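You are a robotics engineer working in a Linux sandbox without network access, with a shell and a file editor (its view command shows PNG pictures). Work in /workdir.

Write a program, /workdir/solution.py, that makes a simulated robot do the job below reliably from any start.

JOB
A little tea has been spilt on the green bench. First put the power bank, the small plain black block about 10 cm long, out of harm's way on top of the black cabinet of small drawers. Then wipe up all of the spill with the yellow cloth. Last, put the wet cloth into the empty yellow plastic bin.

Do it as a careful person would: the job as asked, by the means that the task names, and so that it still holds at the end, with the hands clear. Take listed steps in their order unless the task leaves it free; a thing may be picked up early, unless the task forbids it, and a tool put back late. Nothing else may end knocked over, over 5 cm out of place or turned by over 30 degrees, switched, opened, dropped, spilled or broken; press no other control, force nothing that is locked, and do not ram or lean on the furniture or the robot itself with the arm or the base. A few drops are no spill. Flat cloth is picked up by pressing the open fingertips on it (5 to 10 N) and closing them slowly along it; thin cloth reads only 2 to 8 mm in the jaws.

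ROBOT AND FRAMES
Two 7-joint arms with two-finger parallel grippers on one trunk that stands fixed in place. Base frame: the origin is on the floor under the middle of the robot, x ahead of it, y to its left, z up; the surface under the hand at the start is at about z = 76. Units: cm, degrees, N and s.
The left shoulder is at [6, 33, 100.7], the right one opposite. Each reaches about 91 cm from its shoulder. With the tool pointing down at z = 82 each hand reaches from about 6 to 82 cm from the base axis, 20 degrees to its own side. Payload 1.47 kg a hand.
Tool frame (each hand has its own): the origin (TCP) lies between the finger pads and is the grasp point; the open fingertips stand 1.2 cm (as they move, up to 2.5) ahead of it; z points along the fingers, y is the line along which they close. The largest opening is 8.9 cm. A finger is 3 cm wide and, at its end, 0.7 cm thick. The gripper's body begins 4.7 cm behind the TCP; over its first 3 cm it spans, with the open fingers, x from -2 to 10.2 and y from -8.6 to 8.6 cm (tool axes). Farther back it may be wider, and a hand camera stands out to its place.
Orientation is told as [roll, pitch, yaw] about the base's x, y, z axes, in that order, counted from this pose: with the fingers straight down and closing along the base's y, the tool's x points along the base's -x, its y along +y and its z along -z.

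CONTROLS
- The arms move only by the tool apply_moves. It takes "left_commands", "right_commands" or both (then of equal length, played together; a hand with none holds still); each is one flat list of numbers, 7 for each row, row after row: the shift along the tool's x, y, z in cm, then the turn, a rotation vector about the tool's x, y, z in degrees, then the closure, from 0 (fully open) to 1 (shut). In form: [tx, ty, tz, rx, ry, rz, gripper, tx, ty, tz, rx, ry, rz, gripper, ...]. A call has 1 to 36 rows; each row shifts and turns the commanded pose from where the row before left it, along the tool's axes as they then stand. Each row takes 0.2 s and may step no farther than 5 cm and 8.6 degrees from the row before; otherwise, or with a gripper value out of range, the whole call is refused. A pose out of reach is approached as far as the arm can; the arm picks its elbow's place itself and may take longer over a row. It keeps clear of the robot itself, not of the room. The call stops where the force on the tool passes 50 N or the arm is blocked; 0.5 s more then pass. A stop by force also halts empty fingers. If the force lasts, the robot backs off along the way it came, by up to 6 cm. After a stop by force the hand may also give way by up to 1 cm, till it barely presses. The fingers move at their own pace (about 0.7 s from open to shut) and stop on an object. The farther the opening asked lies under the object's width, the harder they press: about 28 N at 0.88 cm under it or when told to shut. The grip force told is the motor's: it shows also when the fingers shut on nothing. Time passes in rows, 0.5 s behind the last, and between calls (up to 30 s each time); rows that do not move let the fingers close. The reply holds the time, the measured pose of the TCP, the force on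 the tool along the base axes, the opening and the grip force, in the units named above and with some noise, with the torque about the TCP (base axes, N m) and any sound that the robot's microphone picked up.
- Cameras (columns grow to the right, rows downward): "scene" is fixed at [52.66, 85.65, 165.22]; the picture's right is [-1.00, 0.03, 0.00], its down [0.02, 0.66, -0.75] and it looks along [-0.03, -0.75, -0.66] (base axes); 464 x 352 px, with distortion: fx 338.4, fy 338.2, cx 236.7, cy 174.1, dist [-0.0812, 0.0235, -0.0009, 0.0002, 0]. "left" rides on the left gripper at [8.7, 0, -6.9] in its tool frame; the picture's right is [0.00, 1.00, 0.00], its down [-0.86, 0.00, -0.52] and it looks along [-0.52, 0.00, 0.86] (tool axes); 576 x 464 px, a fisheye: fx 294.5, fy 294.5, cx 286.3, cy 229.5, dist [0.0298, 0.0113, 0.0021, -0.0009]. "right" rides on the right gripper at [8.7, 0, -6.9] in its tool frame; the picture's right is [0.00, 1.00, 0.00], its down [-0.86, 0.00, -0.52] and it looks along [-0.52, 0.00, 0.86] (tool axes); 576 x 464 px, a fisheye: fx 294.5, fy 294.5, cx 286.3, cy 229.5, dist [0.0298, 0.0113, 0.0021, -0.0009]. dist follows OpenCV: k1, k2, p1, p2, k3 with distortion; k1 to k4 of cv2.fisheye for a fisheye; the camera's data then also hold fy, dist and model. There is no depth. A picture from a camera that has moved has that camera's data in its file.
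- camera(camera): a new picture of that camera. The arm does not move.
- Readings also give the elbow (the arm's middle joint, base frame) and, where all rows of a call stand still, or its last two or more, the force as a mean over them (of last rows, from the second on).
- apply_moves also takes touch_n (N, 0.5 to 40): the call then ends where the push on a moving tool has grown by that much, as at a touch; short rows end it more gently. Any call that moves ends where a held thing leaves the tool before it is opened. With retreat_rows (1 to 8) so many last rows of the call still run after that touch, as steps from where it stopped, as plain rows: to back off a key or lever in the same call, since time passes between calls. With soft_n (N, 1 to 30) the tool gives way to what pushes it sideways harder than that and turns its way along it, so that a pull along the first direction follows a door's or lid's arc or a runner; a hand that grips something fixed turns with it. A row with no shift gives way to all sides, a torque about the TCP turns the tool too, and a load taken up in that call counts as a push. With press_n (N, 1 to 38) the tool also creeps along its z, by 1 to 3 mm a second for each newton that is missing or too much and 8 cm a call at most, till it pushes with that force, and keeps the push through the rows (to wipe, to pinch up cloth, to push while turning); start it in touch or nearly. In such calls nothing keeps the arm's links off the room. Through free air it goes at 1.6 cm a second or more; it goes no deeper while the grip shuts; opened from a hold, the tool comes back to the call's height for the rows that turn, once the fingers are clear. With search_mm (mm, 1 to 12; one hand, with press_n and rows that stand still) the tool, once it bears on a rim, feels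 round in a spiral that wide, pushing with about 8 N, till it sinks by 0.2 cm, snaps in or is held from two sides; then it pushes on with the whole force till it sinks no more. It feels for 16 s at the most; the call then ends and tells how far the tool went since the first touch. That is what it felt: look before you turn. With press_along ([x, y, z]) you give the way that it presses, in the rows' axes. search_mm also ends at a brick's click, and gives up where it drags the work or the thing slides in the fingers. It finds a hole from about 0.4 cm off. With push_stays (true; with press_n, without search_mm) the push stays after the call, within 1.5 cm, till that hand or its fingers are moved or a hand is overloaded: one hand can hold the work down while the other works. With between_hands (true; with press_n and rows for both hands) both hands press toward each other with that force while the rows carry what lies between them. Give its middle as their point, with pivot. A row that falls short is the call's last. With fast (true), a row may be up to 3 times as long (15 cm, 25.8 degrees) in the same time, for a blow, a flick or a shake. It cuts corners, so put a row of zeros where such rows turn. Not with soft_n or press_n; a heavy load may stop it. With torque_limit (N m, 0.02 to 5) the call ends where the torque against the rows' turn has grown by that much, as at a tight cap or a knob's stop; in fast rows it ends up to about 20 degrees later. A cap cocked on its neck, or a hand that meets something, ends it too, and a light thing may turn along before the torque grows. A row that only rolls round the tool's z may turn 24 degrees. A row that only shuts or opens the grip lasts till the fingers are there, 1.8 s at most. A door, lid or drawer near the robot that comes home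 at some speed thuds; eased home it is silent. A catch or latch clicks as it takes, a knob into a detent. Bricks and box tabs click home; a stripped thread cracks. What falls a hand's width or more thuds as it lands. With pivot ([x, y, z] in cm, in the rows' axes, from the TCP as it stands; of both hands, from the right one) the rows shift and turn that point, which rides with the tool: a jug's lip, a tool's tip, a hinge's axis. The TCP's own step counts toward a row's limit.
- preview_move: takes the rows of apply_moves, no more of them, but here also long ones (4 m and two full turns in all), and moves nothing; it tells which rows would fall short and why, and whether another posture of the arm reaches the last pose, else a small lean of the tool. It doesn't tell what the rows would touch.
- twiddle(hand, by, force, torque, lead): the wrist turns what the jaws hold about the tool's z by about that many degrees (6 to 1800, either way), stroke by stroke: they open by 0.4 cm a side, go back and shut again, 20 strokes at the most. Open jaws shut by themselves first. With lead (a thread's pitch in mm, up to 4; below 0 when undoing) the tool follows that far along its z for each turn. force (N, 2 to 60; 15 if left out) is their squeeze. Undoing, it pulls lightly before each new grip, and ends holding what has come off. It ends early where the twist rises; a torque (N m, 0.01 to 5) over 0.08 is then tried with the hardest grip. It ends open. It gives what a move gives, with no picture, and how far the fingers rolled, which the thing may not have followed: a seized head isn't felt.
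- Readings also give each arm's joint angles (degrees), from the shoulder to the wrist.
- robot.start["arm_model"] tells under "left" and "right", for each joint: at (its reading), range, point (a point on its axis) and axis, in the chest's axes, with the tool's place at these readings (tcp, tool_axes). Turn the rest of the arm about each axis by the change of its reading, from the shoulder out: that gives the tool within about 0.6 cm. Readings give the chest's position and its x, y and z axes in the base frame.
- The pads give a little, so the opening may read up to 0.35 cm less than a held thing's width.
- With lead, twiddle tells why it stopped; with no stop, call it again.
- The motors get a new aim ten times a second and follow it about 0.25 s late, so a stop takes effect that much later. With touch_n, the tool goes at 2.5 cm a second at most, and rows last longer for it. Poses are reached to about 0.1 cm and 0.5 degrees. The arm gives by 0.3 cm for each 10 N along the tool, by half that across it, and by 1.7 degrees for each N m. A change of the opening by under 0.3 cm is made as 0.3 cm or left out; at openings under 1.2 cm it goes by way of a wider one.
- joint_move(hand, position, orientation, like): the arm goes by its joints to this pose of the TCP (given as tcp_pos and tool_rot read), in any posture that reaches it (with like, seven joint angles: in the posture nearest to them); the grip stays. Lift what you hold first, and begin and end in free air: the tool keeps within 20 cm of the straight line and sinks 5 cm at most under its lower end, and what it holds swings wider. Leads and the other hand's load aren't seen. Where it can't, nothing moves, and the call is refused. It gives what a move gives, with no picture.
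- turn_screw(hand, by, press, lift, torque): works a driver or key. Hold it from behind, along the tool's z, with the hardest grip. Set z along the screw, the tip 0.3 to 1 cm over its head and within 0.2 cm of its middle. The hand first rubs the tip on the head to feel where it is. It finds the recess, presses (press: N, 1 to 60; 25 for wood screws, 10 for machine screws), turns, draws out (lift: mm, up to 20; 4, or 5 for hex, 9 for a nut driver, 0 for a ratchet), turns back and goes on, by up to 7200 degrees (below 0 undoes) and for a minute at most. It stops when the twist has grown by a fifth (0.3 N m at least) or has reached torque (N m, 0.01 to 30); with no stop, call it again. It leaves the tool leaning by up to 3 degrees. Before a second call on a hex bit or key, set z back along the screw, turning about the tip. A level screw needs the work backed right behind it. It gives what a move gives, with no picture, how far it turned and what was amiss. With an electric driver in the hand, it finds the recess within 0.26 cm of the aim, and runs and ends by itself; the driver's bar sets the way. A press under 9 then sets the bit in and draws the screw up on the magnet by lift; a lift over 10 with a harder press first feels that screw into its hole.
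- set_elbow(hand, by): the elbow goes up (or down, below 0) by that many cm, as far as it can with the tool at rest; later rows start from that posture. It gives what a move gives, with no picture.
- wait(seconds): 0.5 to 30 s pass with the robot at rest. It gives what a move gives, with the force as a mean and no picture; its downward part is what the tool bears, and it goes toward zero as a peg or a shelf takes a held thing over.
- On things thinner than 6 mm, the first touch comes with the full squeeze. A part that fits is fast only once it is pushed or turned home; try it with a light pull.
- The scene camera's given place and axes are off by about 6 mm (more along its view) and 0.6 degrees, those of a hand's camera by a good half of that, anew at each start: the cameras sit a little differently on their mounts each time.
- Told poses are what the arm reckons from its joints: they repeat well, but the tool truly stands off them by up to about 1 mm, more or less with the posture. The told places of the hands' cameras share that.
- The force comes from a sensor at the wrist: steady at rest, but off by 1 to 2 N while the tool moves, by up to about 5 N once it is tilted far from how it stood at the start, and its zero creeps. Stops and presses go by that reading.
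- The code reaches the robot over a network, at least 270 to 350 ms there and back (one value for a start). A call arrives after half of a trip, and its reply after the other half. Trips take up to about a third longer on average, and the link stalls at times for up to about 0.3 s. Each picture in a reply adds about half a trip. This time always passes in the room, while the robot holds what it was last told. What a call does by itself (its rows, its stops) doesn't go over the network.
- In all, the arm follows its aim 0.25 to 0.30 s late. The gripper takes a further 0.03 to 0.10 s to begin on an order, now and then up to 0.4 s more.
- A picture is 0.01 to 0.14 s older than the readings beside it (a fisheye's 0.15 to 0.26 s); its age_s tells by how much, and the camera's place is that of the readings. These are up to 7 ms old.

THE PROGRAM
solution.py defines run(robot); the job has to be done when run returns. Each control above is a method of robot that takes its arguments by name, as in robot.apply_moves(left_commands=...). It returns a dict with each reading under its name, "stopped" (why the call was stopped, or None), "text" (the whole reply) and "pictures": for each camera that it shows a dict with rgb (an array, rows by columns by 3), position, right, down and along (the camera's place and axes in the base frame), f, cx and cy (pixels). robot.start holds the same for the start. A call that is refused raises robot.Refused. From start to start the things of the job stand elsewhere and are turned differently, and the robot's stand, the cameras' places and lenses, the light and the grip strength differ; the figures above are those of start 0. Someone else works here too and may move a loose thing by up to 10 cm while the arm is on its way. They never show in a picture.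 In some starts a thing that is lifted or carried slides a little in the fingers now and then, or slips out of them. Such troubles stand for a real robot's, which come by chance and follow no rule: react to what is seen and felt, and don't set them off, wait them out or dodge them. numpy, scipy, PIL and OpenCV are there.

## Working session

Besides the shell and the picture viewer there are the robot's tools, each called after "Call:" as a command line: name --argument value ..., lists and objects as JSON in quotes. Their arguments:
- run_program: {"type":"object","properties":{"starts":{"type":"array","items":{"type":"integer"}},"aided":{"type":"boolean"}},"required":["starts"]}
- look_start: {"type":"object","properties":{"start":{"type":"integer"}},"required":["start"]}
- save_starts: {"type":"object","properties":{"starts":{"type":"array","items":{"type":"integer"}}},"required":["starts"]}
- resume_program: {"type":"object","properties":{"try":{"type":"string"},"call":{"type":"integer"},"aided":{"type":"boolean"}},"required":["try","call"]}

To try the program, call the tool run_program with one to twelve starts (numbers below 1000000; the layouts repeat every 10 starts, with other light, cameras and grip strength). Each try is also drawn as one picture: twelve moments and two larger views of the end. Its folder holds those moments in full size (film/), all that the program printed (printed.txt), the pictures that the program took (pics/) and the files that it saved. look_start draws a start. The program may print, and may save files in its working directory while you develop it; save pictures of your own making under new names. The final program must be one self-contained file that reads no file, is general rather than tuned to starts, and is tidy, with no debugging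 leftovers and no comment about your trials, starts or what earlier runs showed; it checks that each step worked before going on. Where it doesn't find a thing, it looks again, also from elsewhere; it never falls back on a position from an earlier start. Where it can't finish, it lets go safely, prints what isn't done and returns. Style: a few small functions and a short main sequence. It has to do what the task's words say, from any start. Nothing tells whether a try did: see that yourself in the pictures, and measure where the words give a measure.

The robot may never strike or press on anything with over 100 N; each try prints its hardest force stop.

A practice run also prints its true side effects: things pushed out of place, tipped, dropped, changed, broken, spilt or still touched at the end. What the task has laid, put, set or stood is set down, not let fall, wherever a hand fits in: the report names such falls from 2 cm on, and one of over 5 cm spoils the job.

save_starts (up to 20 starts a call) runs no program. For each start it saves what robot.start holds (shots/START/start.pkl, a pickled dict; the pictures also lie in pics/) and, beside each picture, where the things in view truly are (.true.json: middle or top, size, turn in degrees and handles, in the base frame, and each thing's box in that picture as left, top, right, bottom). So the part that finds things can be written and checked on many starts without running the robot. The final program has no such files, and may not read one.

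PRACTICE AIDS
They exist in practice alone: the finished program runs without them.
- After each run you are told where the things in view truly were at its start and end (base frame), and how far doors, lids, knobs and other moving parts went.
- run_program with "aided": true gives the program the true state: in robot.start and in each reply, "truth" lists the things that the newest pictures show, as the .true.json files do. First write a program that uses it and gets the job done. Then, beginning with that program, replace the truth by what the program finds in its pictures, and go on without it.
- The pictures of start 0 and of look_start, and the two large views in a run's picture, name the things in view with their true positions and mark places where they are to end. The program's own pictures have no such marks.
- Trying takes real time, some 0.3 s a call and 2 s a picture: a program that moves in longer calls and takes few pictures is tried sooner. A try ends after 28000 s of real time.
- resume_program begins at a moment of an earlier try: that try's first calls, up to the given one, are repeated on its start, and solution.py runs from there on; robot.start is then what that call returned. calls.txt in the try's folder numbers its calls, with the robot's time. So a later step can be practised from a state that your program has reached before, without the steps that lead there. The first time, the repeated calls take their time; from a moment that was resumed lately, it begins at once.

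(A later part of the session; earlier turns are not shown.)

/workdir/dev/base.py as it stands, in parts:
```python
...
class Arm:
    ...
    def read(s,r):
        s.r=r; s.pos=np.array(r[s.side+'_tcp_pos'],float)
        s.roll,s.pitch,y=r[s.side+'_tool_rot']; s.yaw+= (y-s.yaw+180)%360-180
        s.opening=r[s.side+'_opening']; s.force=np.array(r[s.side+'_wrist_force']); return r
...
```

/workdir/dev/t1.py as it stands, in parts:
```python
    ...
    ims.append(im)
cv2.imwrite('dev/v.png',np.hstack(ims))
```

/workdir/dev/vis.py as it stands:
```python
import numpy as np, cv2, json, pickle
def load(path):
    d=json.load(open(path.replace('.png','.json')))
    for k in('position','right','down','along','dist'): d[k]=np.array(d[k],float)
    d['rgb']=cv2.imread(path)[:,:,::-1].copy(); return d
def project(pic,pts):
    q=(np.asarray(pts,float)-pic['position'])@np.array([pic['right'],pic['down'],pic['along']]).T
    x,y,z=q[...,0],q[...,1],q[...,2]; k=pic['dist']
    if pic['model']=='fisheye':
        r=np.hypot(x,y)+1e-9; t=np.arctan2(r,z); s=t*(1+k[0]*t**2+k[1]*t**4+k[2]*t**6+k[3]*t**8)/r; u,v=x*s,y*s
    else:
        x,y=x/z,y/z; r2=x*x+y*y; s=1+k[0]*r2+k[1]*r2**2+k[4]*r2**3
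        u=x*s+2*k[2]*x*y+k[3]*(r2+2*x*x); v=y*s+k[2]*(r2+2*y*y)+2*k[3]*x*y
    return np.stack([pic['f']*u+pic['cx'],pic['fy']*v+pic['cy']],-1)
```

```bash
cd /workdir; cat > dev/t2.py <<'E'
import sys; sys.path.insert(0,'dev')
from vis import *
def truth(i):
    t={}
    for c in ['scene','left','right']:
        for x in json.load(open(f'shots/{i}/pics/000_{c}.true.json'))['things']: t[x['name']]=x
    return t
def samp(p,pts):
    uv=project(p,pts).astype(np.float32).reshape(1,-1,2)
    return cv2.remap(cv2.GaussianBlur(p['rgb'],(3,3),0).astype(np.float32),uv[...,0],uv[...,1],cv2.INTER_LINEAR)[0]
g=np.array([[a,b,0] for a in(-1,0,1) for b in(-1,0,1)],float)
rows={}
for i in range(60):
    s=pickle.load(open(f'shots/{i}/start.pkl','rb')); t=truth(i)
    c=np.array(t['microfibre cloth']['centre']); b=np.array(t['power bank']['centre'])+[0,0,1.1]
    for cam in ['left','right','scene']:
        p=s['pictures'][cam]
        for n,pt in dict(cloth=c,bank=b,spill=c+[0,17,-.3],bench=c+[0,10.5,-.3],bench2=c+[27,40,-.3],bin=np.array(t['parts bin']['centre']),box=c+[42,69,6]).items():
            r,gg,bb=np.median(samp(p,pt+g),0)+1e-3
            rows.setdefault((n,cam),[]).append([gg,(gg-r)/(gg+10),(gg-bb)/(gg+10),(r-bb)/(gg+10)])
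np.set_printoptions(precision=2,suppress=True,linewidth=200)
for k in sorted(rows):
    a=np.array(rows[k]); print(k,*[np.percentile(a[:,j],[0,5,50,95,100]) for j in range(4)])
E
python3 dev/t2.py
```

```text
('bank', 'left') [ 53.72  61.92 104.05 143.1  152.86] [-0.05 -0.02  0.02  0.07  0.08] [-0.09 -0.08 -0.05  0.    0.04] [-0.16 -0.15 -0.07  0.03  0.07]
('bank', 'right') [ 48.91  53.57  70.96  93.03 108.52] [-0.05 -0.01  0.02  0.07  0.11] [-0.1  -0.08 -0.03  0.01  0.03] [-0.17 -0.14 -0.06 -0.01  0.08]
('bank', 'scene') [ 43.    48.6   63.87 110.88 164.09] [-0.08 -0.01  0.04  0.1   0.53] [-0.1  -0.08 -0.03  0.02  0.17] [-0.35 -0.16 -0.06  0.02  0.09]
('bench', 'left') [104.02 112.95 135.06 157.59 165.  ] [0.44 0.45 0.49 0.53 0.54] [0.13 0.14 0.17 0.21 0.23] [-0.4  -0.39 -0.32 -0.26 -0.25]
('bench', 'right') [100.09 107.79 126.95 149.16 173.82] [0.45 0.46 0.5  0.54 0.55] [0.14 0.15 0.18 0.21 0.24] [-0.39 -0.38 -0.32 -0.27 -0.26]
('bench', 'scene') [ 90.63 111.19 132.31 153.21 159.97] [0.36 0.39 0.49 0.55 0.56] [0.1  0.14 0.17 0.2  0.21] [-0.4  -0.37 -0.32 -0.21 -0.17]
('bench2', 'left') [ 97.   103.93 122.93 146.88 153.  ] [0.56 0.57 0.6  0.63 0.64] [0.18 0.19 0.22 0.26 0.27] [-0.44 -0.43 -0.38 -0.32 -0.31]
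('bench2', 'right') [ 97.19 104.8  119.14 139.24 163.22] [0.54 0.56 0.59 0.62 0.64] [0.18 0.2  0.22 0.25 0.27] [-0.43 -0.42 -0.36 -0.32 -0.29]
('bench2', 'scene') [  0.     0.   111.18 137.41 152.28] [-0.11 -0.    0.61  0.68  0.7 ] [-0.07  0.    0.22  0.26  0.27] [-0.47 -0.45 -0.39  0.    0.13]
('bin', 'left') [124.84 137.1  168.94 202.67 221.81] [-0.3  -0.27 -0.2  -0.16 -0.13] [0.46 0.51 0.59 0.64 0.66] [0.61 0.69 0.79 0.91 0.96]
('bin', 'right') [140.17 141.74 167.09 199.47 207.75] [-0.28 -0.25 -0.2  -0.14 -0.12] [0.42 0.43 0.54 0.58 0.62] [0.55 0.59 0.74 0.83 0.86]
('bin', 'scene') [ 71.   125.91 165.55 192.4  199.28] [-0.29 -0.26 -0.2  -0.04  0.  ] [-0.1   0.45  0.58  0.62  0.63] [-0.1   0.59  0.78  0.87  0.9 ]
('box', 'left') [111.44 117.92 157.69 181.17 204.02] [-0.18 -0.16 -0.12 -0.07 -0.03] [0.4  0.4  0.43 0.46 0.47] [0.43 0.49 0.56 0.63 0.63]
('box', 'right') [ 37.67 121.53 158.52 194.82 229.17] [-0.21 -0.17 -0.13 -0.08  0.02] [-0.03  0.4   0.44  0.46  0.47] [-0.03  0.5   0.57  0.61  0.67]
('box', 'scene') [  0.     0.   106.66 171.99 179.09] [-0.26 -0.18 -0.04  0.    0.04] [0.   0.   0.39 0.46 0.49] [0.   0.   0.36 0.64 0.72]
('cloth', 'left') [173.81 179.28 212.15 245.7  254.82] [-0.19 -0.18 -0.13 -0.04 -0.  ] [0.59 0.61 0.68 0.71 0.71] [0.61 0.69 0.8  0.87 0.9 ]
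('cloth', 'right') [161.   172.99 203.47 233.11 254.41] [-0.23 -0.21 -0.14 -0.08  0.  ] [0.62 0.64 0.7  0.72 0.73] [0.68 0.73 0.83 0.92 0.96]
('cloth', 'scene') [157.79 184.85 208.44 236.   249.  ] [-0.21 -0.2  -0.12 -0.07 -0.02] [0.51 0.54 0.61 0.67 0.69] [0.55 0.63 0.74 0.84 0.86]
('spill', 'left') [ 82.07  90.93 106.99 125.87 131.  ] [0.39 0.4  0.44 0.48 0.48] [0.34 0.35 0.37 0.41 0.42] [-0.13 -0.12 -0.07 -0.02 -0.  ]
('spill', 'right') [ 75.37  82.47  98.38 114.05 136.22] [0.42 0.44 0.47 0.51 0.52] [0.36 0.37 0.4  0.43 0.44] [-0.14 -0.12 -0.08 -0.02 -0.01]
('spill', 'scene') [ 74.63  86.42 106.52 139.95 160.  ] [0.06 0.29 0.45 0.5  0.53] [0.16 0.21 0.36 0.41 0.46] [-0.27 -0.21 -0.1   0.04  0.4 ]
```

```bash
cd /workdir; cat > dev/part_see.py <<'E'
"""Put the power bank on the drawer cabinet, wipe up the tea, and lay the cloth in the yellow bin.

Units are cm, degrees and N, in the robot's base frame. All seeing is done with the hand cameras:
each picture is laid out as a map of the bench plane, and boxes of known size are fitted to its colours.
"""
from collections import namedtuple
from itertools import product

import cv2
import numpy as np
from scipy import ndimage
from scipy.spatial.transform import Rotation

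BENCH = 76.0
BANK_SIZE = (9.5, 5.0, 2.2)
BIN_SIZE = (23.5, 15.0, 12.5)
CABINET_SIZE = (38.8, 14.8, 30.0)

CELL = 0.2
ORIGIN = np.array([16.0, -50.0])
GRID = np.stack(np.meshgrid(np.arange(450), np.arange(620), indexing="ij"), -1) * CELL + ORIGIN

Box = namedtuple("Box", "x y yaw size")
Pose = namedtuple("Pose", "x y z yaw pitch")


# ---------------------------------------------------------------- geometry

def heading(yaw):
    return np.array([np.cos(np.radians(yaw)), np.sin(np.radians(yaw))])


def wrap(angle, period=360):
    return (angle + period / 2) % period - period / 2


def tool_axes(yaw, pitch, roll=0.0):
    """The tool's axes as columns. The camera is on the side away from yaw; a positive pitch raises it."""
    return Rotation.from_euler("xyz", [roll, pitch, yaw], degrees=True).as_matrix() * [-1, 1, -1]


def tip_reach(opening):
    """How far the fingertips stand ahead of the TCP."""
    return np.sqrt(5.5 ** 2 - (opening / 2 - 0.9) ** 2) - 3.0


def block(*spans):
    """Points at most 1.5 cm apart that fill a block, given by its spans along x, y and z."""
    return np.array(list(product(*(np.linspace(a, b, int(abs(b - a) / 1.5) + 2) for a, b in spans))))


def finger_parts(opening):
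    """The fingers, their links and the palm, as blocks in the tool frame."""
    half = opening / 2
    parts = [block((-2.4, 2.4), (-5.2, 5.2), (-9, -4.7))]
    for side in (-1, 1):
        parts.append(block((-1.6, 1.6), (side * half, side * (half + 1.5)), (-2.5, tip_reach(opening))))
        parts.append(block((-1, 1), (side * half, side * (5.2 + 0.4 * opening)), (-8, -3.2)))
    return parts


def corners(box, grow=0.0):
    along, across = heading(box.yaw) * (box.size[0] / 2 + grow), heading(box.yaw + 90) * (box.size[1] / 2 + grow)
    return np.array([[*(box[:2] + a * along + b * across), BENCH + c * box.size[2]]
                     for a, b, c in product((-1, 1), (-1, 1), (0, 1))])


def widen(mask, by):
    """The mask grown by that many cm."""
    return cv2.distanceTransform(np.uint8(~mask), cv2.DIST_L2, 5) * CELL <= by


def blobs(mask, least_area):
    """The connected patches of a map that cover at least that many square cm, the largest first."""
    _, labels, stats, _ = cv2.connectedComponentsWithStats(np.uint8(mask))
    areas = stats[:, cv2.CC_STAT_AREA] * CELL ** 2
    return [labels == i for i in np.argsort(-areas) if i and areas[i] >= least_area]


# ---------------------------------------------------------------- seeing

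def to_pixels(picture, points):
    x, y, z = np.moveaxis((points - picture["position"]) @ np.array(
        [picture["right"], picture["down"], picture["along"]]).T, -1, 0)
    radius = np.hypot(x, y) + 1e-9
    angle = np.arctan2(radius, z)
    scale = angle * np.polyval([*picture["dist"][::-1], 1], angle ** 2) / radius
    return np.float32(np.stack([picture["f"] * x * scale + picture["cx"],
                                picture["fy"] * y * scale + picture["cy"]], -1))


class View:
    """A hand camera's picture laid out on the bench plane and sorted by colour."""

    def __init__(self, picture, hidden):
        self.eye = np.array(picture["position"], float)
        blind = np.zeros(picture["rgb"].shape[:2], np.uint8)
        for part in hidden:
            cv2.fillConvexPoly(blind, cv2.convexHull(np.int32(to_pixels(picture, part))), 1)
        blind = cv2.dilate(blind, np.ones((21, 21), np.uint8))
        pixels = to_pixels(picture, np.dstack([GRID, np.full(GRID.shape[:2], BENCH)]))
        self.seen = cv2.remap(1 - blind, pixels, None, cv2.INTER_NEAREST) > 0
        self.seen &= np.linalg.norm(pixels - [picture["cx"], picture["cy"]], axis=-1) < 1.1 * picture["f"]
        rgb = cv2.remap(cv2.GaussianBlur(np.float32(picture["rgb"]), (0, 0), 0.8), pixels, None, cv2.INTER_LINEAR)
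        r, g, b = np.moveaxis(rgb / (rgb[..., 1:2] + 10), -1, 0)
        self.green = self.seen & (g - r > 0.28) & (g - b > 0.04)
        self.yellow = self.seen & (g - b > 0.44) & (g - r < 0.1) & (g - r > -0.45)
        self.grey = self.seen & ~self.green & (np.abs(r - b) < 0.33) & (g - b < 0.24)
        self.warmth = r - b
        self.gold = g - b

    def shadow(self, box, grow=0.0):
        """The part of the bench that a box covers or hides from this camera."""
        points = corners(box, grow)
        drop = np.maximum(self.eye[2] - points[:, 2:], 1.0)
        flat = self.eye[:2] + (points[:, :2] - self.eye[:2]) * (self.eye[2] - BENCH) / drop
        outline = cv2.convexHull(np.int32((flat - ORIGIN)[:, ::-1] / CELL * 16))
        return cv2.fillConvexPoly(np.zeros(GRID.shape[:2], np.uint8), outline, 1, shift=4).view(bool)

    def bench(self):
        """The bench's top, with what stands on it: the hull of the green."""
        cells = np.argwhere(sum(blobs(self.green, 100), np.zeros_like(self.green)))
        top = np.zeros(GRID.shape[:2], np.uint8)
        if len(cells):
            cv2.fillConvexPoly(top, cv2.convexHull(np.int32(cells[:, ::-1])), 1)
        return top.view(bool)


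Evidence = namedtuple("Evidence", "view pro contra")


def support(box, evidence, grow=0.0):
    """How many of the cells in the box's shadows speak for it and how many against."""
    shadows = [e.view.shadow(box, grow) for e in evidence]
    return (sum(np.count_nonzero(s & e.pro) for s, e in zip(shadows, evidence)),
            sum(np.count_nonzero(s & e.contra) for s, e in zip(shadows, evidence)))


def refine(box, evidence, step=2.0):
    """Shift and turn the box until its shadows match the evidence best."""
    def score(trial):
        return np.subtract(*support(trial, evidence))

    moves = [np.array(m) * [1, 1, 120 / box.size[0]] for m in product((-1, 0, 1), repeat=3) if 0 < np.abs(m).sum() < 3]
    best = score(box)
    while step > 0.05:
        before = best
        for move in moves:
            trial = Box(*(box[:3] + move * step), box.size)
            value = score(trial)
            if value > best:
                box, best = trial, value
        if best == before:
            step /= 2
    return box


def match(box, evidence):
    """Near 1 for a box that is filled with its colour and has none of it round about."""
    pro, contra = support(box, evidence)
    wide_pro, wide_contra = support(box, evidence, grow=0.3 * box.size[1])
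    whole = max(np.count_nonzero(e.view.shadow(box)) for e in evidence)
    spill_over = (wide_pro - pro) / max(wide_pro + wide_contra - pro - contra, 1)
    return pro / max(pro + contra, 0.5 * whole, 1) - spill_over


def find_box(size, evidence, least_match):
    """The best fit of a box of that size to any patch of its colour, or None."""
    area = size[0] * size[1]
    fits = []
    for view, pro, _ in evidence:
        for blob in blobs(pro, 0.3 * area)[:5]:
            nearer = 1 - size[2] / 2 / (view.eye[2] - BENCH)
            x, y = view.eye[:2] + (GRID[blob].mean(0) - view.eye[:2]) * nearer
            if any(np.hypot(x - fit.x, y - fit.y) < size[1] / 4 for fit in fits):
                continue
            fits += [refine(Box(x, y, yaw, size), evidence) for yaw in (0, 60, 120)]
    best = max(fits, key=lambda box: match(box, evidence), default=None)
    return best if best and match(best, evidence) >= least_match else None


def cabinet_evidence(views):
    return [Evidence(v, v.grey & v.bench(), v.green) for v in views]


def find_cabinet(views):
    return find_box(CABINET_SIZE, cabinet_evidence(views), 0.6)


def find_bin(views):
    return find_box(BIN_SIZE, [Evidence(v, v.yellow, v.seen & ~v.yellow) for v in views], 0.6)


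def find_bank(views, cabinet):
    evidence = []
    for v in views:
        grey = np.uint8(v.grey & v.bench() & ~v.shadow(cabinet, grow=0.8))
        solid = cv2.morphologyEx(grey, cv2.MORPH_OPEN, np.ones((5, 5), np.uint8)).view(bool)
        evidence.append(Evidence(v, solid, v.green))
    return find_box(BANK_SIZE, evidence, 0.6)
E
cat > dev/t3.py <<'E'
import sys,time,pickle,json; sys.path.insert(0,'dev')
from part_see import *
def truth(i):
    t={}
    for c in ['scene','left','right']:
        for x in json.load(open(f'shots/{i}/pics/000_{c}.true.json'))['things']: t[x['name']]=x
    return t
def views(i):
    s=pickle.load(open(f'shots/{i}/start.pkl','rb'))
    return [View(s['pictures'][h],[p@tool_axes(0,0).T+s[h+'_tcp_pos'] for p in finger_parts(8.9)]) for h in('left','right')]
def draw(v,boxes=()):
    im=np.zeros(GRID.shape,np.uint8)[...,:1].repeat(3,2); im[v.seen]=(120,60,120); im[v.green]=(0,140,0); im[v.yellow]=(0,220,240); im[v.grey]=(150,150,150)
    for b in boxes:
        if b: cv2.drawContours(im,cv2.findContours(np.uint8(v.shadow(b)),0,1)[0],-1,(0,0,255),1)
    return im
if __name__=='__main__':
    ims=[]
    for i in map(int,sys.argv[1:]):
        t0=time.time(); vs=views(i); t=truth(i)
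        cab=find_cabinet(vs); t1=time.time(); bn=find_bin(vs); t2=time.time(); bk=find_bank(vs,cab) if cab else None
        def err(b,c,yaw): return 'NONE' if b is None else '%5.2f %5.2f %5.1f'%(b.x-c[0],b.y-c[1],wrap(b.yaw-yaw,180))
        print(i,'cab',err(cab,t['parts cabinet top']['top'],90),'| bin',err(bn,t['parts bin']['centre'],t['parts bin']['yaw']+90),'| bank',err(bk,t['power bank']['centre'],t['power bank']['yaw']),'t %.1f %.1f %.1f'%(t1-t0,t2-t1,time.time()-t2),flush=True)
        ims.append(np.vstack([draw(v,[cab,bn,bk]) for v in vs]))
    cv2.imwrite('dev/v.png',np.hstack(ims[:3]))
E
python3 dev/t3.py 3 5 9 0 1 2 4 6 7 8
```

```text
3 cab 10.87 11.63 -89.6 | bin -0.29 -0.00  -1.6 | bank 26.69 47.43  -6.2 t 0.8 0.4 1.4
5 cab 11.95 11.31  88.6 | bin  0.37 -0.03  -1.8 | bank 40.00 -29.98  87.4 t 0.3 0.5 0.6
9 cab -0.28 -0.19   0.3 | bin  0.41 -0.34  -0.4 | bank 49.29 54.13  40.1 t 0.5 0.5 0.5
0 cab  0.36  0.70  -0.2 | bin  0.52  0.31   1.6 | bank 46.41 31.34  71.4 t 0.2 0.5 0.5
1 cab NONE | bin  0.20 -0.50   0.7 | bank NONE t 0.3 0.4 0.0
2 cab NONE | bin  0.38  0.22  -1.0 | bank NONE t 0.3 0.5 0.0
4 cab NONE | bin  0.19 -0.28  -2.0 | bank NONE t 0.3 0.6 0.0
6 cab  0.08 -0.15   2.1 | bin  0.57 -0.43  -0.5 | bank 49.24 14.82  33.2 t 0.5 0.7 1.0
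7 cab 12.57 11.13  88.6 | bin  0.88 -0.26  -1.5 | bank 46.71 53.54  65.6 t 0.3 0.7 1.0
8 cab NONE | bin  0.26  0.20   1.0 | bank NONE t 0.3 0.3 0.0
```

View /workdir/dev/v.png

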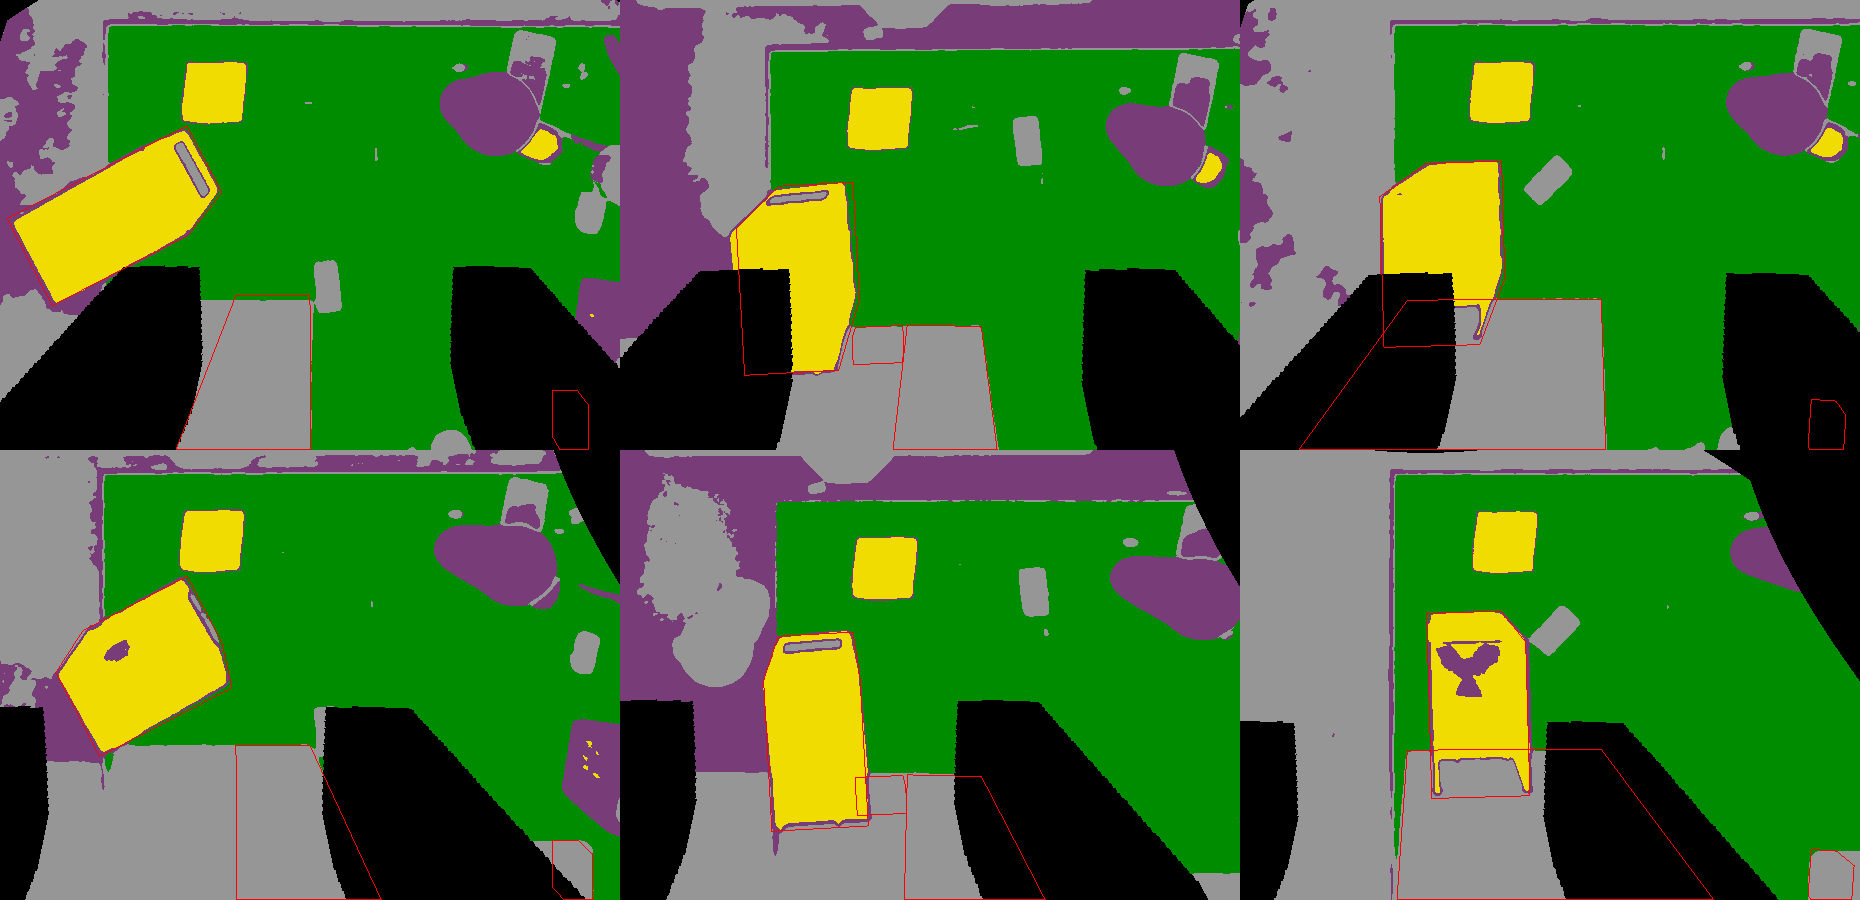

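```bash
cd /workdir; python3 - <<'E'
s=open('dev/part_see.py').read()
a=s.index('def match(box'); 
s=s[:a]+'''def match(box, evidence):
    """Near 1 for a box whose shadows are filled with its colour and have none of it round about."""
    pro, contra = support(box, evidence)
    wide_pro, wide_contra = support(box, evidence, grow=1.5)
    least = box.size[0] * box.size[1] / CELL ** 2
    return pro / max(pro + contra, least) - (wide_pro - pro) / max(wide_pro + wide_contra - pro - contra, 1)


def fit_boxes(size, evidence):
    """Boxes of that size, fitted to each large patch of their colour."""
    fits = []
    for view, pro, _ in evidence:
        for blob in blobs(pro, 0.3 * size[0] * size[1])[:6]:
            nearer = 1 - min(size[2] / 2 / (view.eye[2] - BENCH), 0.25)
            x, y = view.eye[:2] + (GRID[blob].mean(0) - view.eye[:2]) * nearer
            if all(np.hypot(x - fit.x, y - fit.y) > size[1] / 4 for fit in fits):
                fits += [refine(Box(x, y, yaw, size), evidence) for yaw in (0, 45, 90, 135)]
    return fits


def best_box(fits, evidence, least_match):
    good = [box for box in fits if match(box, evidence) >= least_match]
    return max(good, key=lambda box: np.subtract(*support(box, evidence)), default=None)


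def cabinet_evidence(views):
    return [Evidence(v, v.grey & v.bench(), v.green) for v in views]


def find_cabinet(views):
    evidence = cabinet_evidence(views)
    return best_box(fit_boxes(CABINET_SIZE, evidence), evidence, 0.7)


def bin_evidence(views):
    return [Evidence(v, v.yellow, v.seen & ~v.yellow) for v in views]


def find_bin(views):
    evidence = bin_evidence(views)
    return best_box(fit_boxes(BIN_SIZE, evidence), evidence, 0.6)


def bank_evidence(views, cabinet):
    evidence = []
    for v in views:
        grey = np.uint8(v.grey & v.bench() & ~v.shadow(cabinet, grow=0.8))
        solid = cv2.morphologyEx(grey, cv2.MORPH_OPEN, np.ones((5, 5), np.uint8)).view(bool)
        evidence.append(Evidence(v, solid, v.green))
    return evidence


def find_bank(views, cabinet):
    evidence = bank_evidence(views, cabinet)
    best = max(fit_boxes(BANK_SIZE, evidence), key=lambda box: match(box, evidence), default=None)
    return best if best and match(best, evidence) > 0.8 else None
'''
s=s.replace("(np.abs(r - b) < 0.33) & (g - b < 0.24)","(r - b < 0.17) & (r - b > -0.36) & (g - b < 0.24)")
open('dev/part_see.py','w').write(s)
t=open('dev/t3.py').read()
t=t.replace("        ims.append(","""        if cab:
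            ev=bank_evidence(vs,cab); fs=sorted([(round(match(b,ev),2),round(b.x),round(b.y)) for b in fit_boxes(BANK_SIZE,ev)],reverse=True)
            print('      m cab %.2f bin %.2f'%(match(cab,cabinet_evidence(vs)),match(bn,bin_evidence(vs))),fs[0],[f for f in fs if np.hypot(f[1]-fs[0][1],f[2]-fs[0][2])>5][:1])
        ims.append(""")
open('dev/t3.py','w').write(t)
E
python3 dev/t3.py $(seq 0 29) | paste - - | cut -c1-200
```

```text
0 cab  0.29  0.74   0.2 | bin  0.57  0.21   2.5 | bank 46.41 31.34  71.4 t 0.3 0.6 0.6	      m cab 0.81 bin 0.85 (np.float64(0.82), 100, 66) [(np.float64(0.75), 54, 35)]
1 cab NONE | bin  0.20 -0.50   0.7 | bank NONE t 0.4 0.4 0.0	2 cab -0.30 -0.02   0.5 | bin  0.38  0.22  -1.0 | bank NONE t 0.3 0.4 0.8
      m cab 0.79 bin 0.85 (np.float64(0.78), 48, 18) [(np.float64(0.71), 56, 73)]	3 cab -0.95 -0.05  -0.8 | bin -0.48  0.32   0.0 | bank 26.69 47.43  -6.2 t 0.6 0.7 1.5
      m cab 0.84 bin 0.87 (np.float64(0.8), 99, 63) [(np.float64(0.8), 72, 16)]	4 cab NONE | bin  0.19 -0.28  -2.0 | bank NONE t 0.4 0.9 0.0
5 cab NONE | bin  0.37 -0.03  -1.8 | bank NONE t 0.3 0.6 0.0	6 cab  0.10 -0.15   2.0 | bin  0.57 -0.43  -0.5 | bank 43.25 35.76  49.0 t 0.8 0.7 1.6
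      m cab 0.90 bin 0.92 (np.float64(0.8), 98, 62) [(np.float64(0.78), 55, 27)]	7 cab  0.56 -0.38   0.3 | bin  0.81 -0.21  -1.2 | bank -24.30 44.41 -40.2 t 0.3 0.9 1.2
      m cab 0.75 bin 0.85 (np.float64(0.83), 33, 54) [(np.float64(0.82), 58, 10)]	8 cab NONE | bin  0.26  0.01   1.0 | bank NONE t 0.3 0.4 0.0
9 cab -0.25 -0.18   0.4 | bin  0.41 -0.31  -0.4 | bank -0.24 -0.20   4.5 t 0.6 0.4 0.6	      m cab 0.93 bin 0.75 (np.float64(0.81), 51, 12) [(np.float64(0.76), 101, 66)]
10 cab -0.26 -0.26  -0.4 | bin  0.20 -0.11   0.3 | bank NONE t 0.5 0.6 0.6	      m cab 0.88 bin 0.88 (np.float64(0.75), 54, 35) [(np.float64(0.74), 99, 69)]
11 cab -0.48  0.93   0.2 | bin  0.03 -0.25   0.4 | bank  7.91 58.26  50.5 t 0.3 0.4 1.3	      m cab 0.76 bin 0.90 (np.float64(0.83), 56, 74) [(np.float64(0.8), 48, 16)]
12 cab NONE | bin  0.03 -0.27  -1.0 | bank NONE t 0.4 0.4 0.0	13 cab -0.21  0.26   0.2 | bin -0.09  0.19   2.0 | bank NONE t 0.6 0.8 1.6
      m cab 0.91 bin 0.87 (np.float64(0.8), 98, 63) [(np.float64(0.79), 27, 55)]	14 cab NONE | bin -0.25 -0.39  -0.1 | bank NONE t 0.4 0.5 0.0
15 cab NONE | bin -0.21 -0.13  -1.5 | bank NONE t 0.3 0.6 0.0	16 cab  0.35 -0.38   0.6 | bin  0.61 -0.40   1.4 | bank 43.60 36.44  49.0 t 0.6 0.7 1.3
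      m cab 0.90 bin 0.92 (np.float64(0.84), 98, 63) [(np.float64(0.79), 55, 26)]	17 cab  0.23  0.34  -0.0 | bin  0.45 -0.09  -0.9 | bank -0.13  0.07   1.6 t 0.4 0.7 1.2
      m cab 0.71 bin 0.87 (np.float64(0.81), 57, 10) [(np.float64(0.76), 32, 55)]	18 cab NONE | bin  0.21  0.45   1.0 | bank NONE t 0.3 0.6 0.0
19 cab -0.66  0.36   0.2 | bin -0.02 -0.38  -2.0 | bank NONE t 0.6 0.6 0.8	      m cab 0.92 bin 0.82 (np.float64(0.79), 51, 12) [(np.float64(0.74), 27, 64)]
20 cab -0.38  0.11   0.8 | bin  0.09  0.06   1.3 | bank NONE t 0.6 0.7 0.6	      m cab 0.96 bin 0.88 (np.float64(0.78), 100, 66) [(np.float64(0.72), 53, 35)]
21 cab NONE | bin  0.40 -0.37   0.7 | bank NONE t 0.3 0.6 0.0	22 cab -1.07  0.15   0.2 | bin -0.26  0.10  -1.0 | bank NONE t 0.3 0.4 1.0
      m cab 0.74 bin 0.82 (np.float64(0.79), 48, 19) [(np.float64(0.69), 98, 63)]	23 cab -0.25  0.03   0.6 | bin  0.03  0.21  -0.9 | bank NONE t 0.3 0.7 1.1
      m cab 0.92 bin 0.89 (np.float64(0.73), 72, 16) [(np.float64(0.72), 50, 71)]	24 cab -0.50 -0.39   0.2 | bin  0.14 -0.15  -0.4 | bank 43.26 41.45  47.0 t 0.4 0.6 1.3
      m cab 0.71 bin 0.87 (np.float64(0.83), 98, 61) [(np.float64(0.81), 27, 55)]	25 cab NONE | bin  0.56  0.01  -0.2 | bank NONE t 0.4 0.7 0.0
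26 cab  0.48  0.17   0.9 | bin  0.75 -0.19   0.4 | bank NONE t 0.5 0.7 1.1	      m cab 0.89 bin 0.89 (np.float64(0.77), 55, 27) [(np.float64(0.73), 99, 63)]
27 cab -0.23  0.46   0.2 | bin  0.33  0.10  -1.8 | bank -25.08 45.22 -37.8 t 0.3 0.7 1.1	      m cab 0.75 bin 0.84 (np.float64(0.87), 32, 55) [(np.float64(0.8), 57, 10)]
28 cab NONE | bin  0.37  0.02   1.0 | bank NONE t 0.4 0.7 0.0	29 cab -0.39 -0.06  -0.9 | bin  0.21 -0.48  -2.0 | bank NONE t 0.6 0.6 0.6
      m cab 0.87 bin 0.77 (np.float64(0.8), 52, 12) [(np.float64(0.77), 99, 64)]	
```

```bash
cd /workdir; python3 - <<'E'
s=open('dev/part_see.py').read()
a=s.index('def match(box'); b=s.index('def fit_boxes')
s=s[:a]+'''def match(box, evidence):
    """The share of the box's shadows that has its colour; low also where too little of it is seen."""
    pro, contra = support(box, evidence)
    return pro / max(pro + contra, box.size[0] * box.size[1] / CELL ** 2)


def stands_alone(box, view):
    """The share of bare bench in a narrow ring round the box."""
    ring = view.shadow(box, grow=2.0) & ~view.shadow(box, grow=0.7)
    return np.count_nonzero(ring & view.green) / max(np.count_nonzero(ring), 1)


'''+s[b:]
open('dev/part_see.py','w').write(s)
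t=open('dev/t3.py').read()
t=t.replace("(round(match(b,ev),2),round(b.x),round(b.y)) for b in fit_boxes(BANK_SIZE,ev)]","(round(float(match(b,ev)),3),round(b.x),round(b.y),round(float(max(stands_alone(b,v) for v in vs)),2)) for b in fit_boxes(BANK_SIZE,ev)]")
t=t.replace("fs[0],[f for f in fs if np.hypot(f[1]-fs[0][1],f[2]-fs[0][2])>5][:1])","[f for k,f in enumerate(fs) if f[0]>.7 and f[3]>.5 and all(np.hypot(f[1]-g[1],f[2]-g[2])>5 for g in fs[:k])])")
t=t.replace("bk=find_bank(vs,cab) if cab else None","bk=None").replace("'| bank',err(bk,t['power bank']['centre'],t['power bank']['yaw']),'t %.1f %.1f %.1f'%(t1-t0,t2-t1,time.time()-t2),","end=' ',")
open('dev/t3.py','w').write(t)
E
python3 dev/t3.py $(seq 0 39) | cut -c1-200
```

```text
0 cab  0.29  0.74   0.2 | bin  0.57  0.21   2.5       m cab 0.83 bin 0.88 [(0.953, 100, 66, 0.72), (0.753, 54, 35, 1.0), (0.712, 27, 65, 0.52)]
1 cab NONE | bin  0.20 -0.50   0.7 2 cab -0.30 -0.02   0.5 | bin  0.38  0.22  -1.0       m cab 0.80 bin 0.85 [(0.996, 99, 63, 0.56), (0.78, 48, 18, 1.0), (0.723, 56, 73, 0.97), (0.723, 27, 60, 0.56)]
3 cab -0.95 -0.05  -0.8 | bin -0.48  0.32   0.0       m cab 0.97 bin 0.88 [(1.0, 97, 61, 0.52), (0.903, 27, 54, 0.59), (0.798, 72, 16, 0.88)]
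4 cab -0.34 -0.06  -0.4 | bin  0.19 -0.28  -2.0       m cab 0.70 bin 0.88 [(0.977, 27, 54, 0.6), (0.81, 55, 20, 1.0)]
5 cab NONE | bin  0.37 -0.03  -1.8 6 cab  0.10 -0.15   2.0 | bin  0.57 -0.43  -0.5       m cab 0.99 bin 0.93 [(1.0, 100, 64, 0.69), (0.792, 55, 26, 0.99)]
7 cab  0.56 -0.38   0.3 | bin  0.81 -0.21  -1.2       m cab 0.76 bin 0.86 [(0.989, 33, 54, 0.66), (0.823, 57, 10, 1.0)]
8 cab NONE | bin  0.26  0.01   1.0 9 cab -0.25 -0.18   0.4 | bin  0.41 -0.31  -0.4       m cab 1.00 bin 0.76 [(0.901, 101, 66, 0.79), (0.808, 51, 12, 1.0)]
10 cab -0.26 -0.26  -0.4 | bin  0.20 -0.11   0.3       m cab 0.88 bin 0.89 [(0.864, 99, 69, 0.77), (0.751, 54, 35, 1.0)]
11 cab -0.48  0.93   0.2 | bin  0.03 -0.25   0.4       m cab 0.78 bin 0.91 [(0.885, 56, 74, 1.0), (0.814, 48, 16, 1.0)]
12 cab NONE | bin  0.03 -0.27  -1.0 13 cab -0.21  0.26   0.2 | bin -0.09  0.19   2.0       m cab 1.00 bin 0.88 [(0.998, 98, 63, 0.54), (0.979, 27, 55, 0.57), (0.77, 73, 16, 0.9)]
14 cab NONE | bin -0.25 -0.39  -0.1 15 cab NONE | bin -0.21 -0.13  -1.5 16 cab  0.35 -0.38   0.6 | bin  0.61 -0.40   1.4       m cab 1.00 bin 0.93 [(0.991, 99, 63, 0.52), (0.939, 27, 55, 0.62), (0.79,
17 cab  0.23  0.34  -0.0 | bin  0.45 -0.09  -0.9       m cab 0.72 bin 0.87 [(0.816, 57, 10, 1.0), (0.815, 104, 62, 0.84)]
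18 cab NONE | bin  0.21  0.45   1.0 19 cab -0.66  0.36   0.2 | bin -0.02 -0.38  -2.0       m cab 0.99 bin 0.83 [(0.792, 51, 12, 1.0)]
20 cab -0.38  0.11   0.8 | bin  0.09  0.06   1.3       m cab 1.00 bin 0.88 [(0.92, 100, 66, 0.73), (0.721, 53, 35, 1.0)]
21 cab  0.12  0.25  -0.9 | bin  0.40 -0.37   0.7       m cab 0.76 bin 0.89 [(0.898, 57, 75, 0.98), (0.761, 49, 15, 1.0)]
22 cab -1.07  0.15   0.2 | bin -0.26  0.10  -1.0       m cab 0.76 bin 0.83 [(0.795, 48, 19, 1.0)]
23 cab -0.25  0.03   0.6 | bin  0.03  0.21  -0.9       m cab 0.98 bin 0.89 [(1.0, 100, 63, 0.69), (0.986, 50, 71, 0.64), (0.73, 72, 16, 0.87)]
24 cab -0.44 -0.33  -0.2 | bin  0.14 -0.15  -0.4       m cab 0.72 bin 0.87 [(0.999, 100, 64, 0.68), (0.971, 27, 55, 0.58), (0.767, 54, 19, 1.0)]
25 cab NONE | bin  0.56  0.01  -0.2 26 cab  0.48  0.17   0.9 | bin  0.75 -0.19   0.4       m cab 0.99 bin 0.90 [(0.996, 99, 63, 0.66), (0.767, 55, 27, 0.99)]
27 cab -0.23  0.46   0.2 | bin  0.33  0.10  -1.8       m cab 0.76 bin 0.85 [(0.992, 32, 55, 0.63), (0.801, 57, 10, 1.0)]
28 cab NONE | bin  0.37  0.02   1.0 29 cab -0.39 -0.06  -0.9 | bin  0.21 -0.48  -2.0       m cab 1.00 bin 0.77 [(0.98, 99, 64, 0.63), (0.796, 52, 12, 1.0)]
30 cab  0.27 -0.46   0.2 | bin  0.21 -0.09   0.3       m cab 0.86 bin 0.86 [(0.808, 99, 69, 0.71), (0.716, 54, 35, 1.0), (0.713, 27, 64, 0.51)]
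31 cab NONE | bin -0.32 -0.44   1.4 32 cab  0.23  0.82   0.0 | bin  0.37  1.09  -1.3       m cab 0.78 bin 0.87 [(0.991, 27, 62, 0.52), (0.823, 48, 19, 1.0)]
33 cab -0.35  0.20  -0.2 | bin  0.14  0.06   3.2       m cab 1.00 bin 0.87 [(1.0, 99, 62, 0.61), (0.748, 72, 16, 0.87), (0.736, 51, 73, 0.61)]
34 cab NONE | bin  0.01  0.10  -1.1 35 cab NONE | bin  0.18 -0.06  -0.9 36 cab -0.63  0.09  -0.8 | bin  0.18 -0.42  -0.5       m cab 0.99 bin 0.88 [(1.0, 97, 61, 0.54), (0.759, 55, 26, 1.0)]
37 cab NONE | bin -0.39 -0.30  -0.2 38 cab NONE | bin  0.35  0.26   0.4 39 cab -0.36  0.11  -0.5 | bin -0.22 -0.43  -2.0       m cab 0.99 bin 0.84 [(0.826, 51, 12, 1.0)]
```

```bash
cd /workdir; cat > dev/t4.py <<'E'
import sys; sys.path.insert(0,'dev')
from vis import *
from t3 import truth
ims=[]
def crop(p,c,z=77.1,box=None):
    xs,ys=np.meshgrid(c[0]+np.arange(-9,9,1/16),c[1]+np.arange(-9,9,1/16),indexing='ij')
    uv=project(p,np.stack([xs,ys,xs*0+z],-1)).astype(np.float32)
    rgb=cv2.remap(p['rgb'],uv[...,0],uv[...,1],cv2.INTER_CUBIC); f=cv2.GaussianBlur(rgb.astype(np.float32),(0,0),2)
    gr=(f[...,1]-f[...,0])/(f[...,1]+10)
    im=rgb[:,:,::-1].copy()
    for th,col in((.28,(0,0,255)),(.40,(255,255,0))):
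        cv2.drawContours(im,cv2.findContours(np.uint8(gr<th),1,1)[0],-1,col,1)
    return im
row=[]
for i in (0,1,4,13,26,37):
    s=pickle.load(open(f'shots/{i}/start.pkl','rb')); t=truth(i); c=t['microfibre cloth']['centre']
    row.append(np.vstack([crop(s['pictures']['left'],t['power bank']['centre']),crop(s['pictures']['left'],[c[0]+21.5,c[1]+75.5])]))
cv2.imwrite('dev/v.png',np.hstack(row))
E
python3 dev/t4.py
```

```text
(no output)
```

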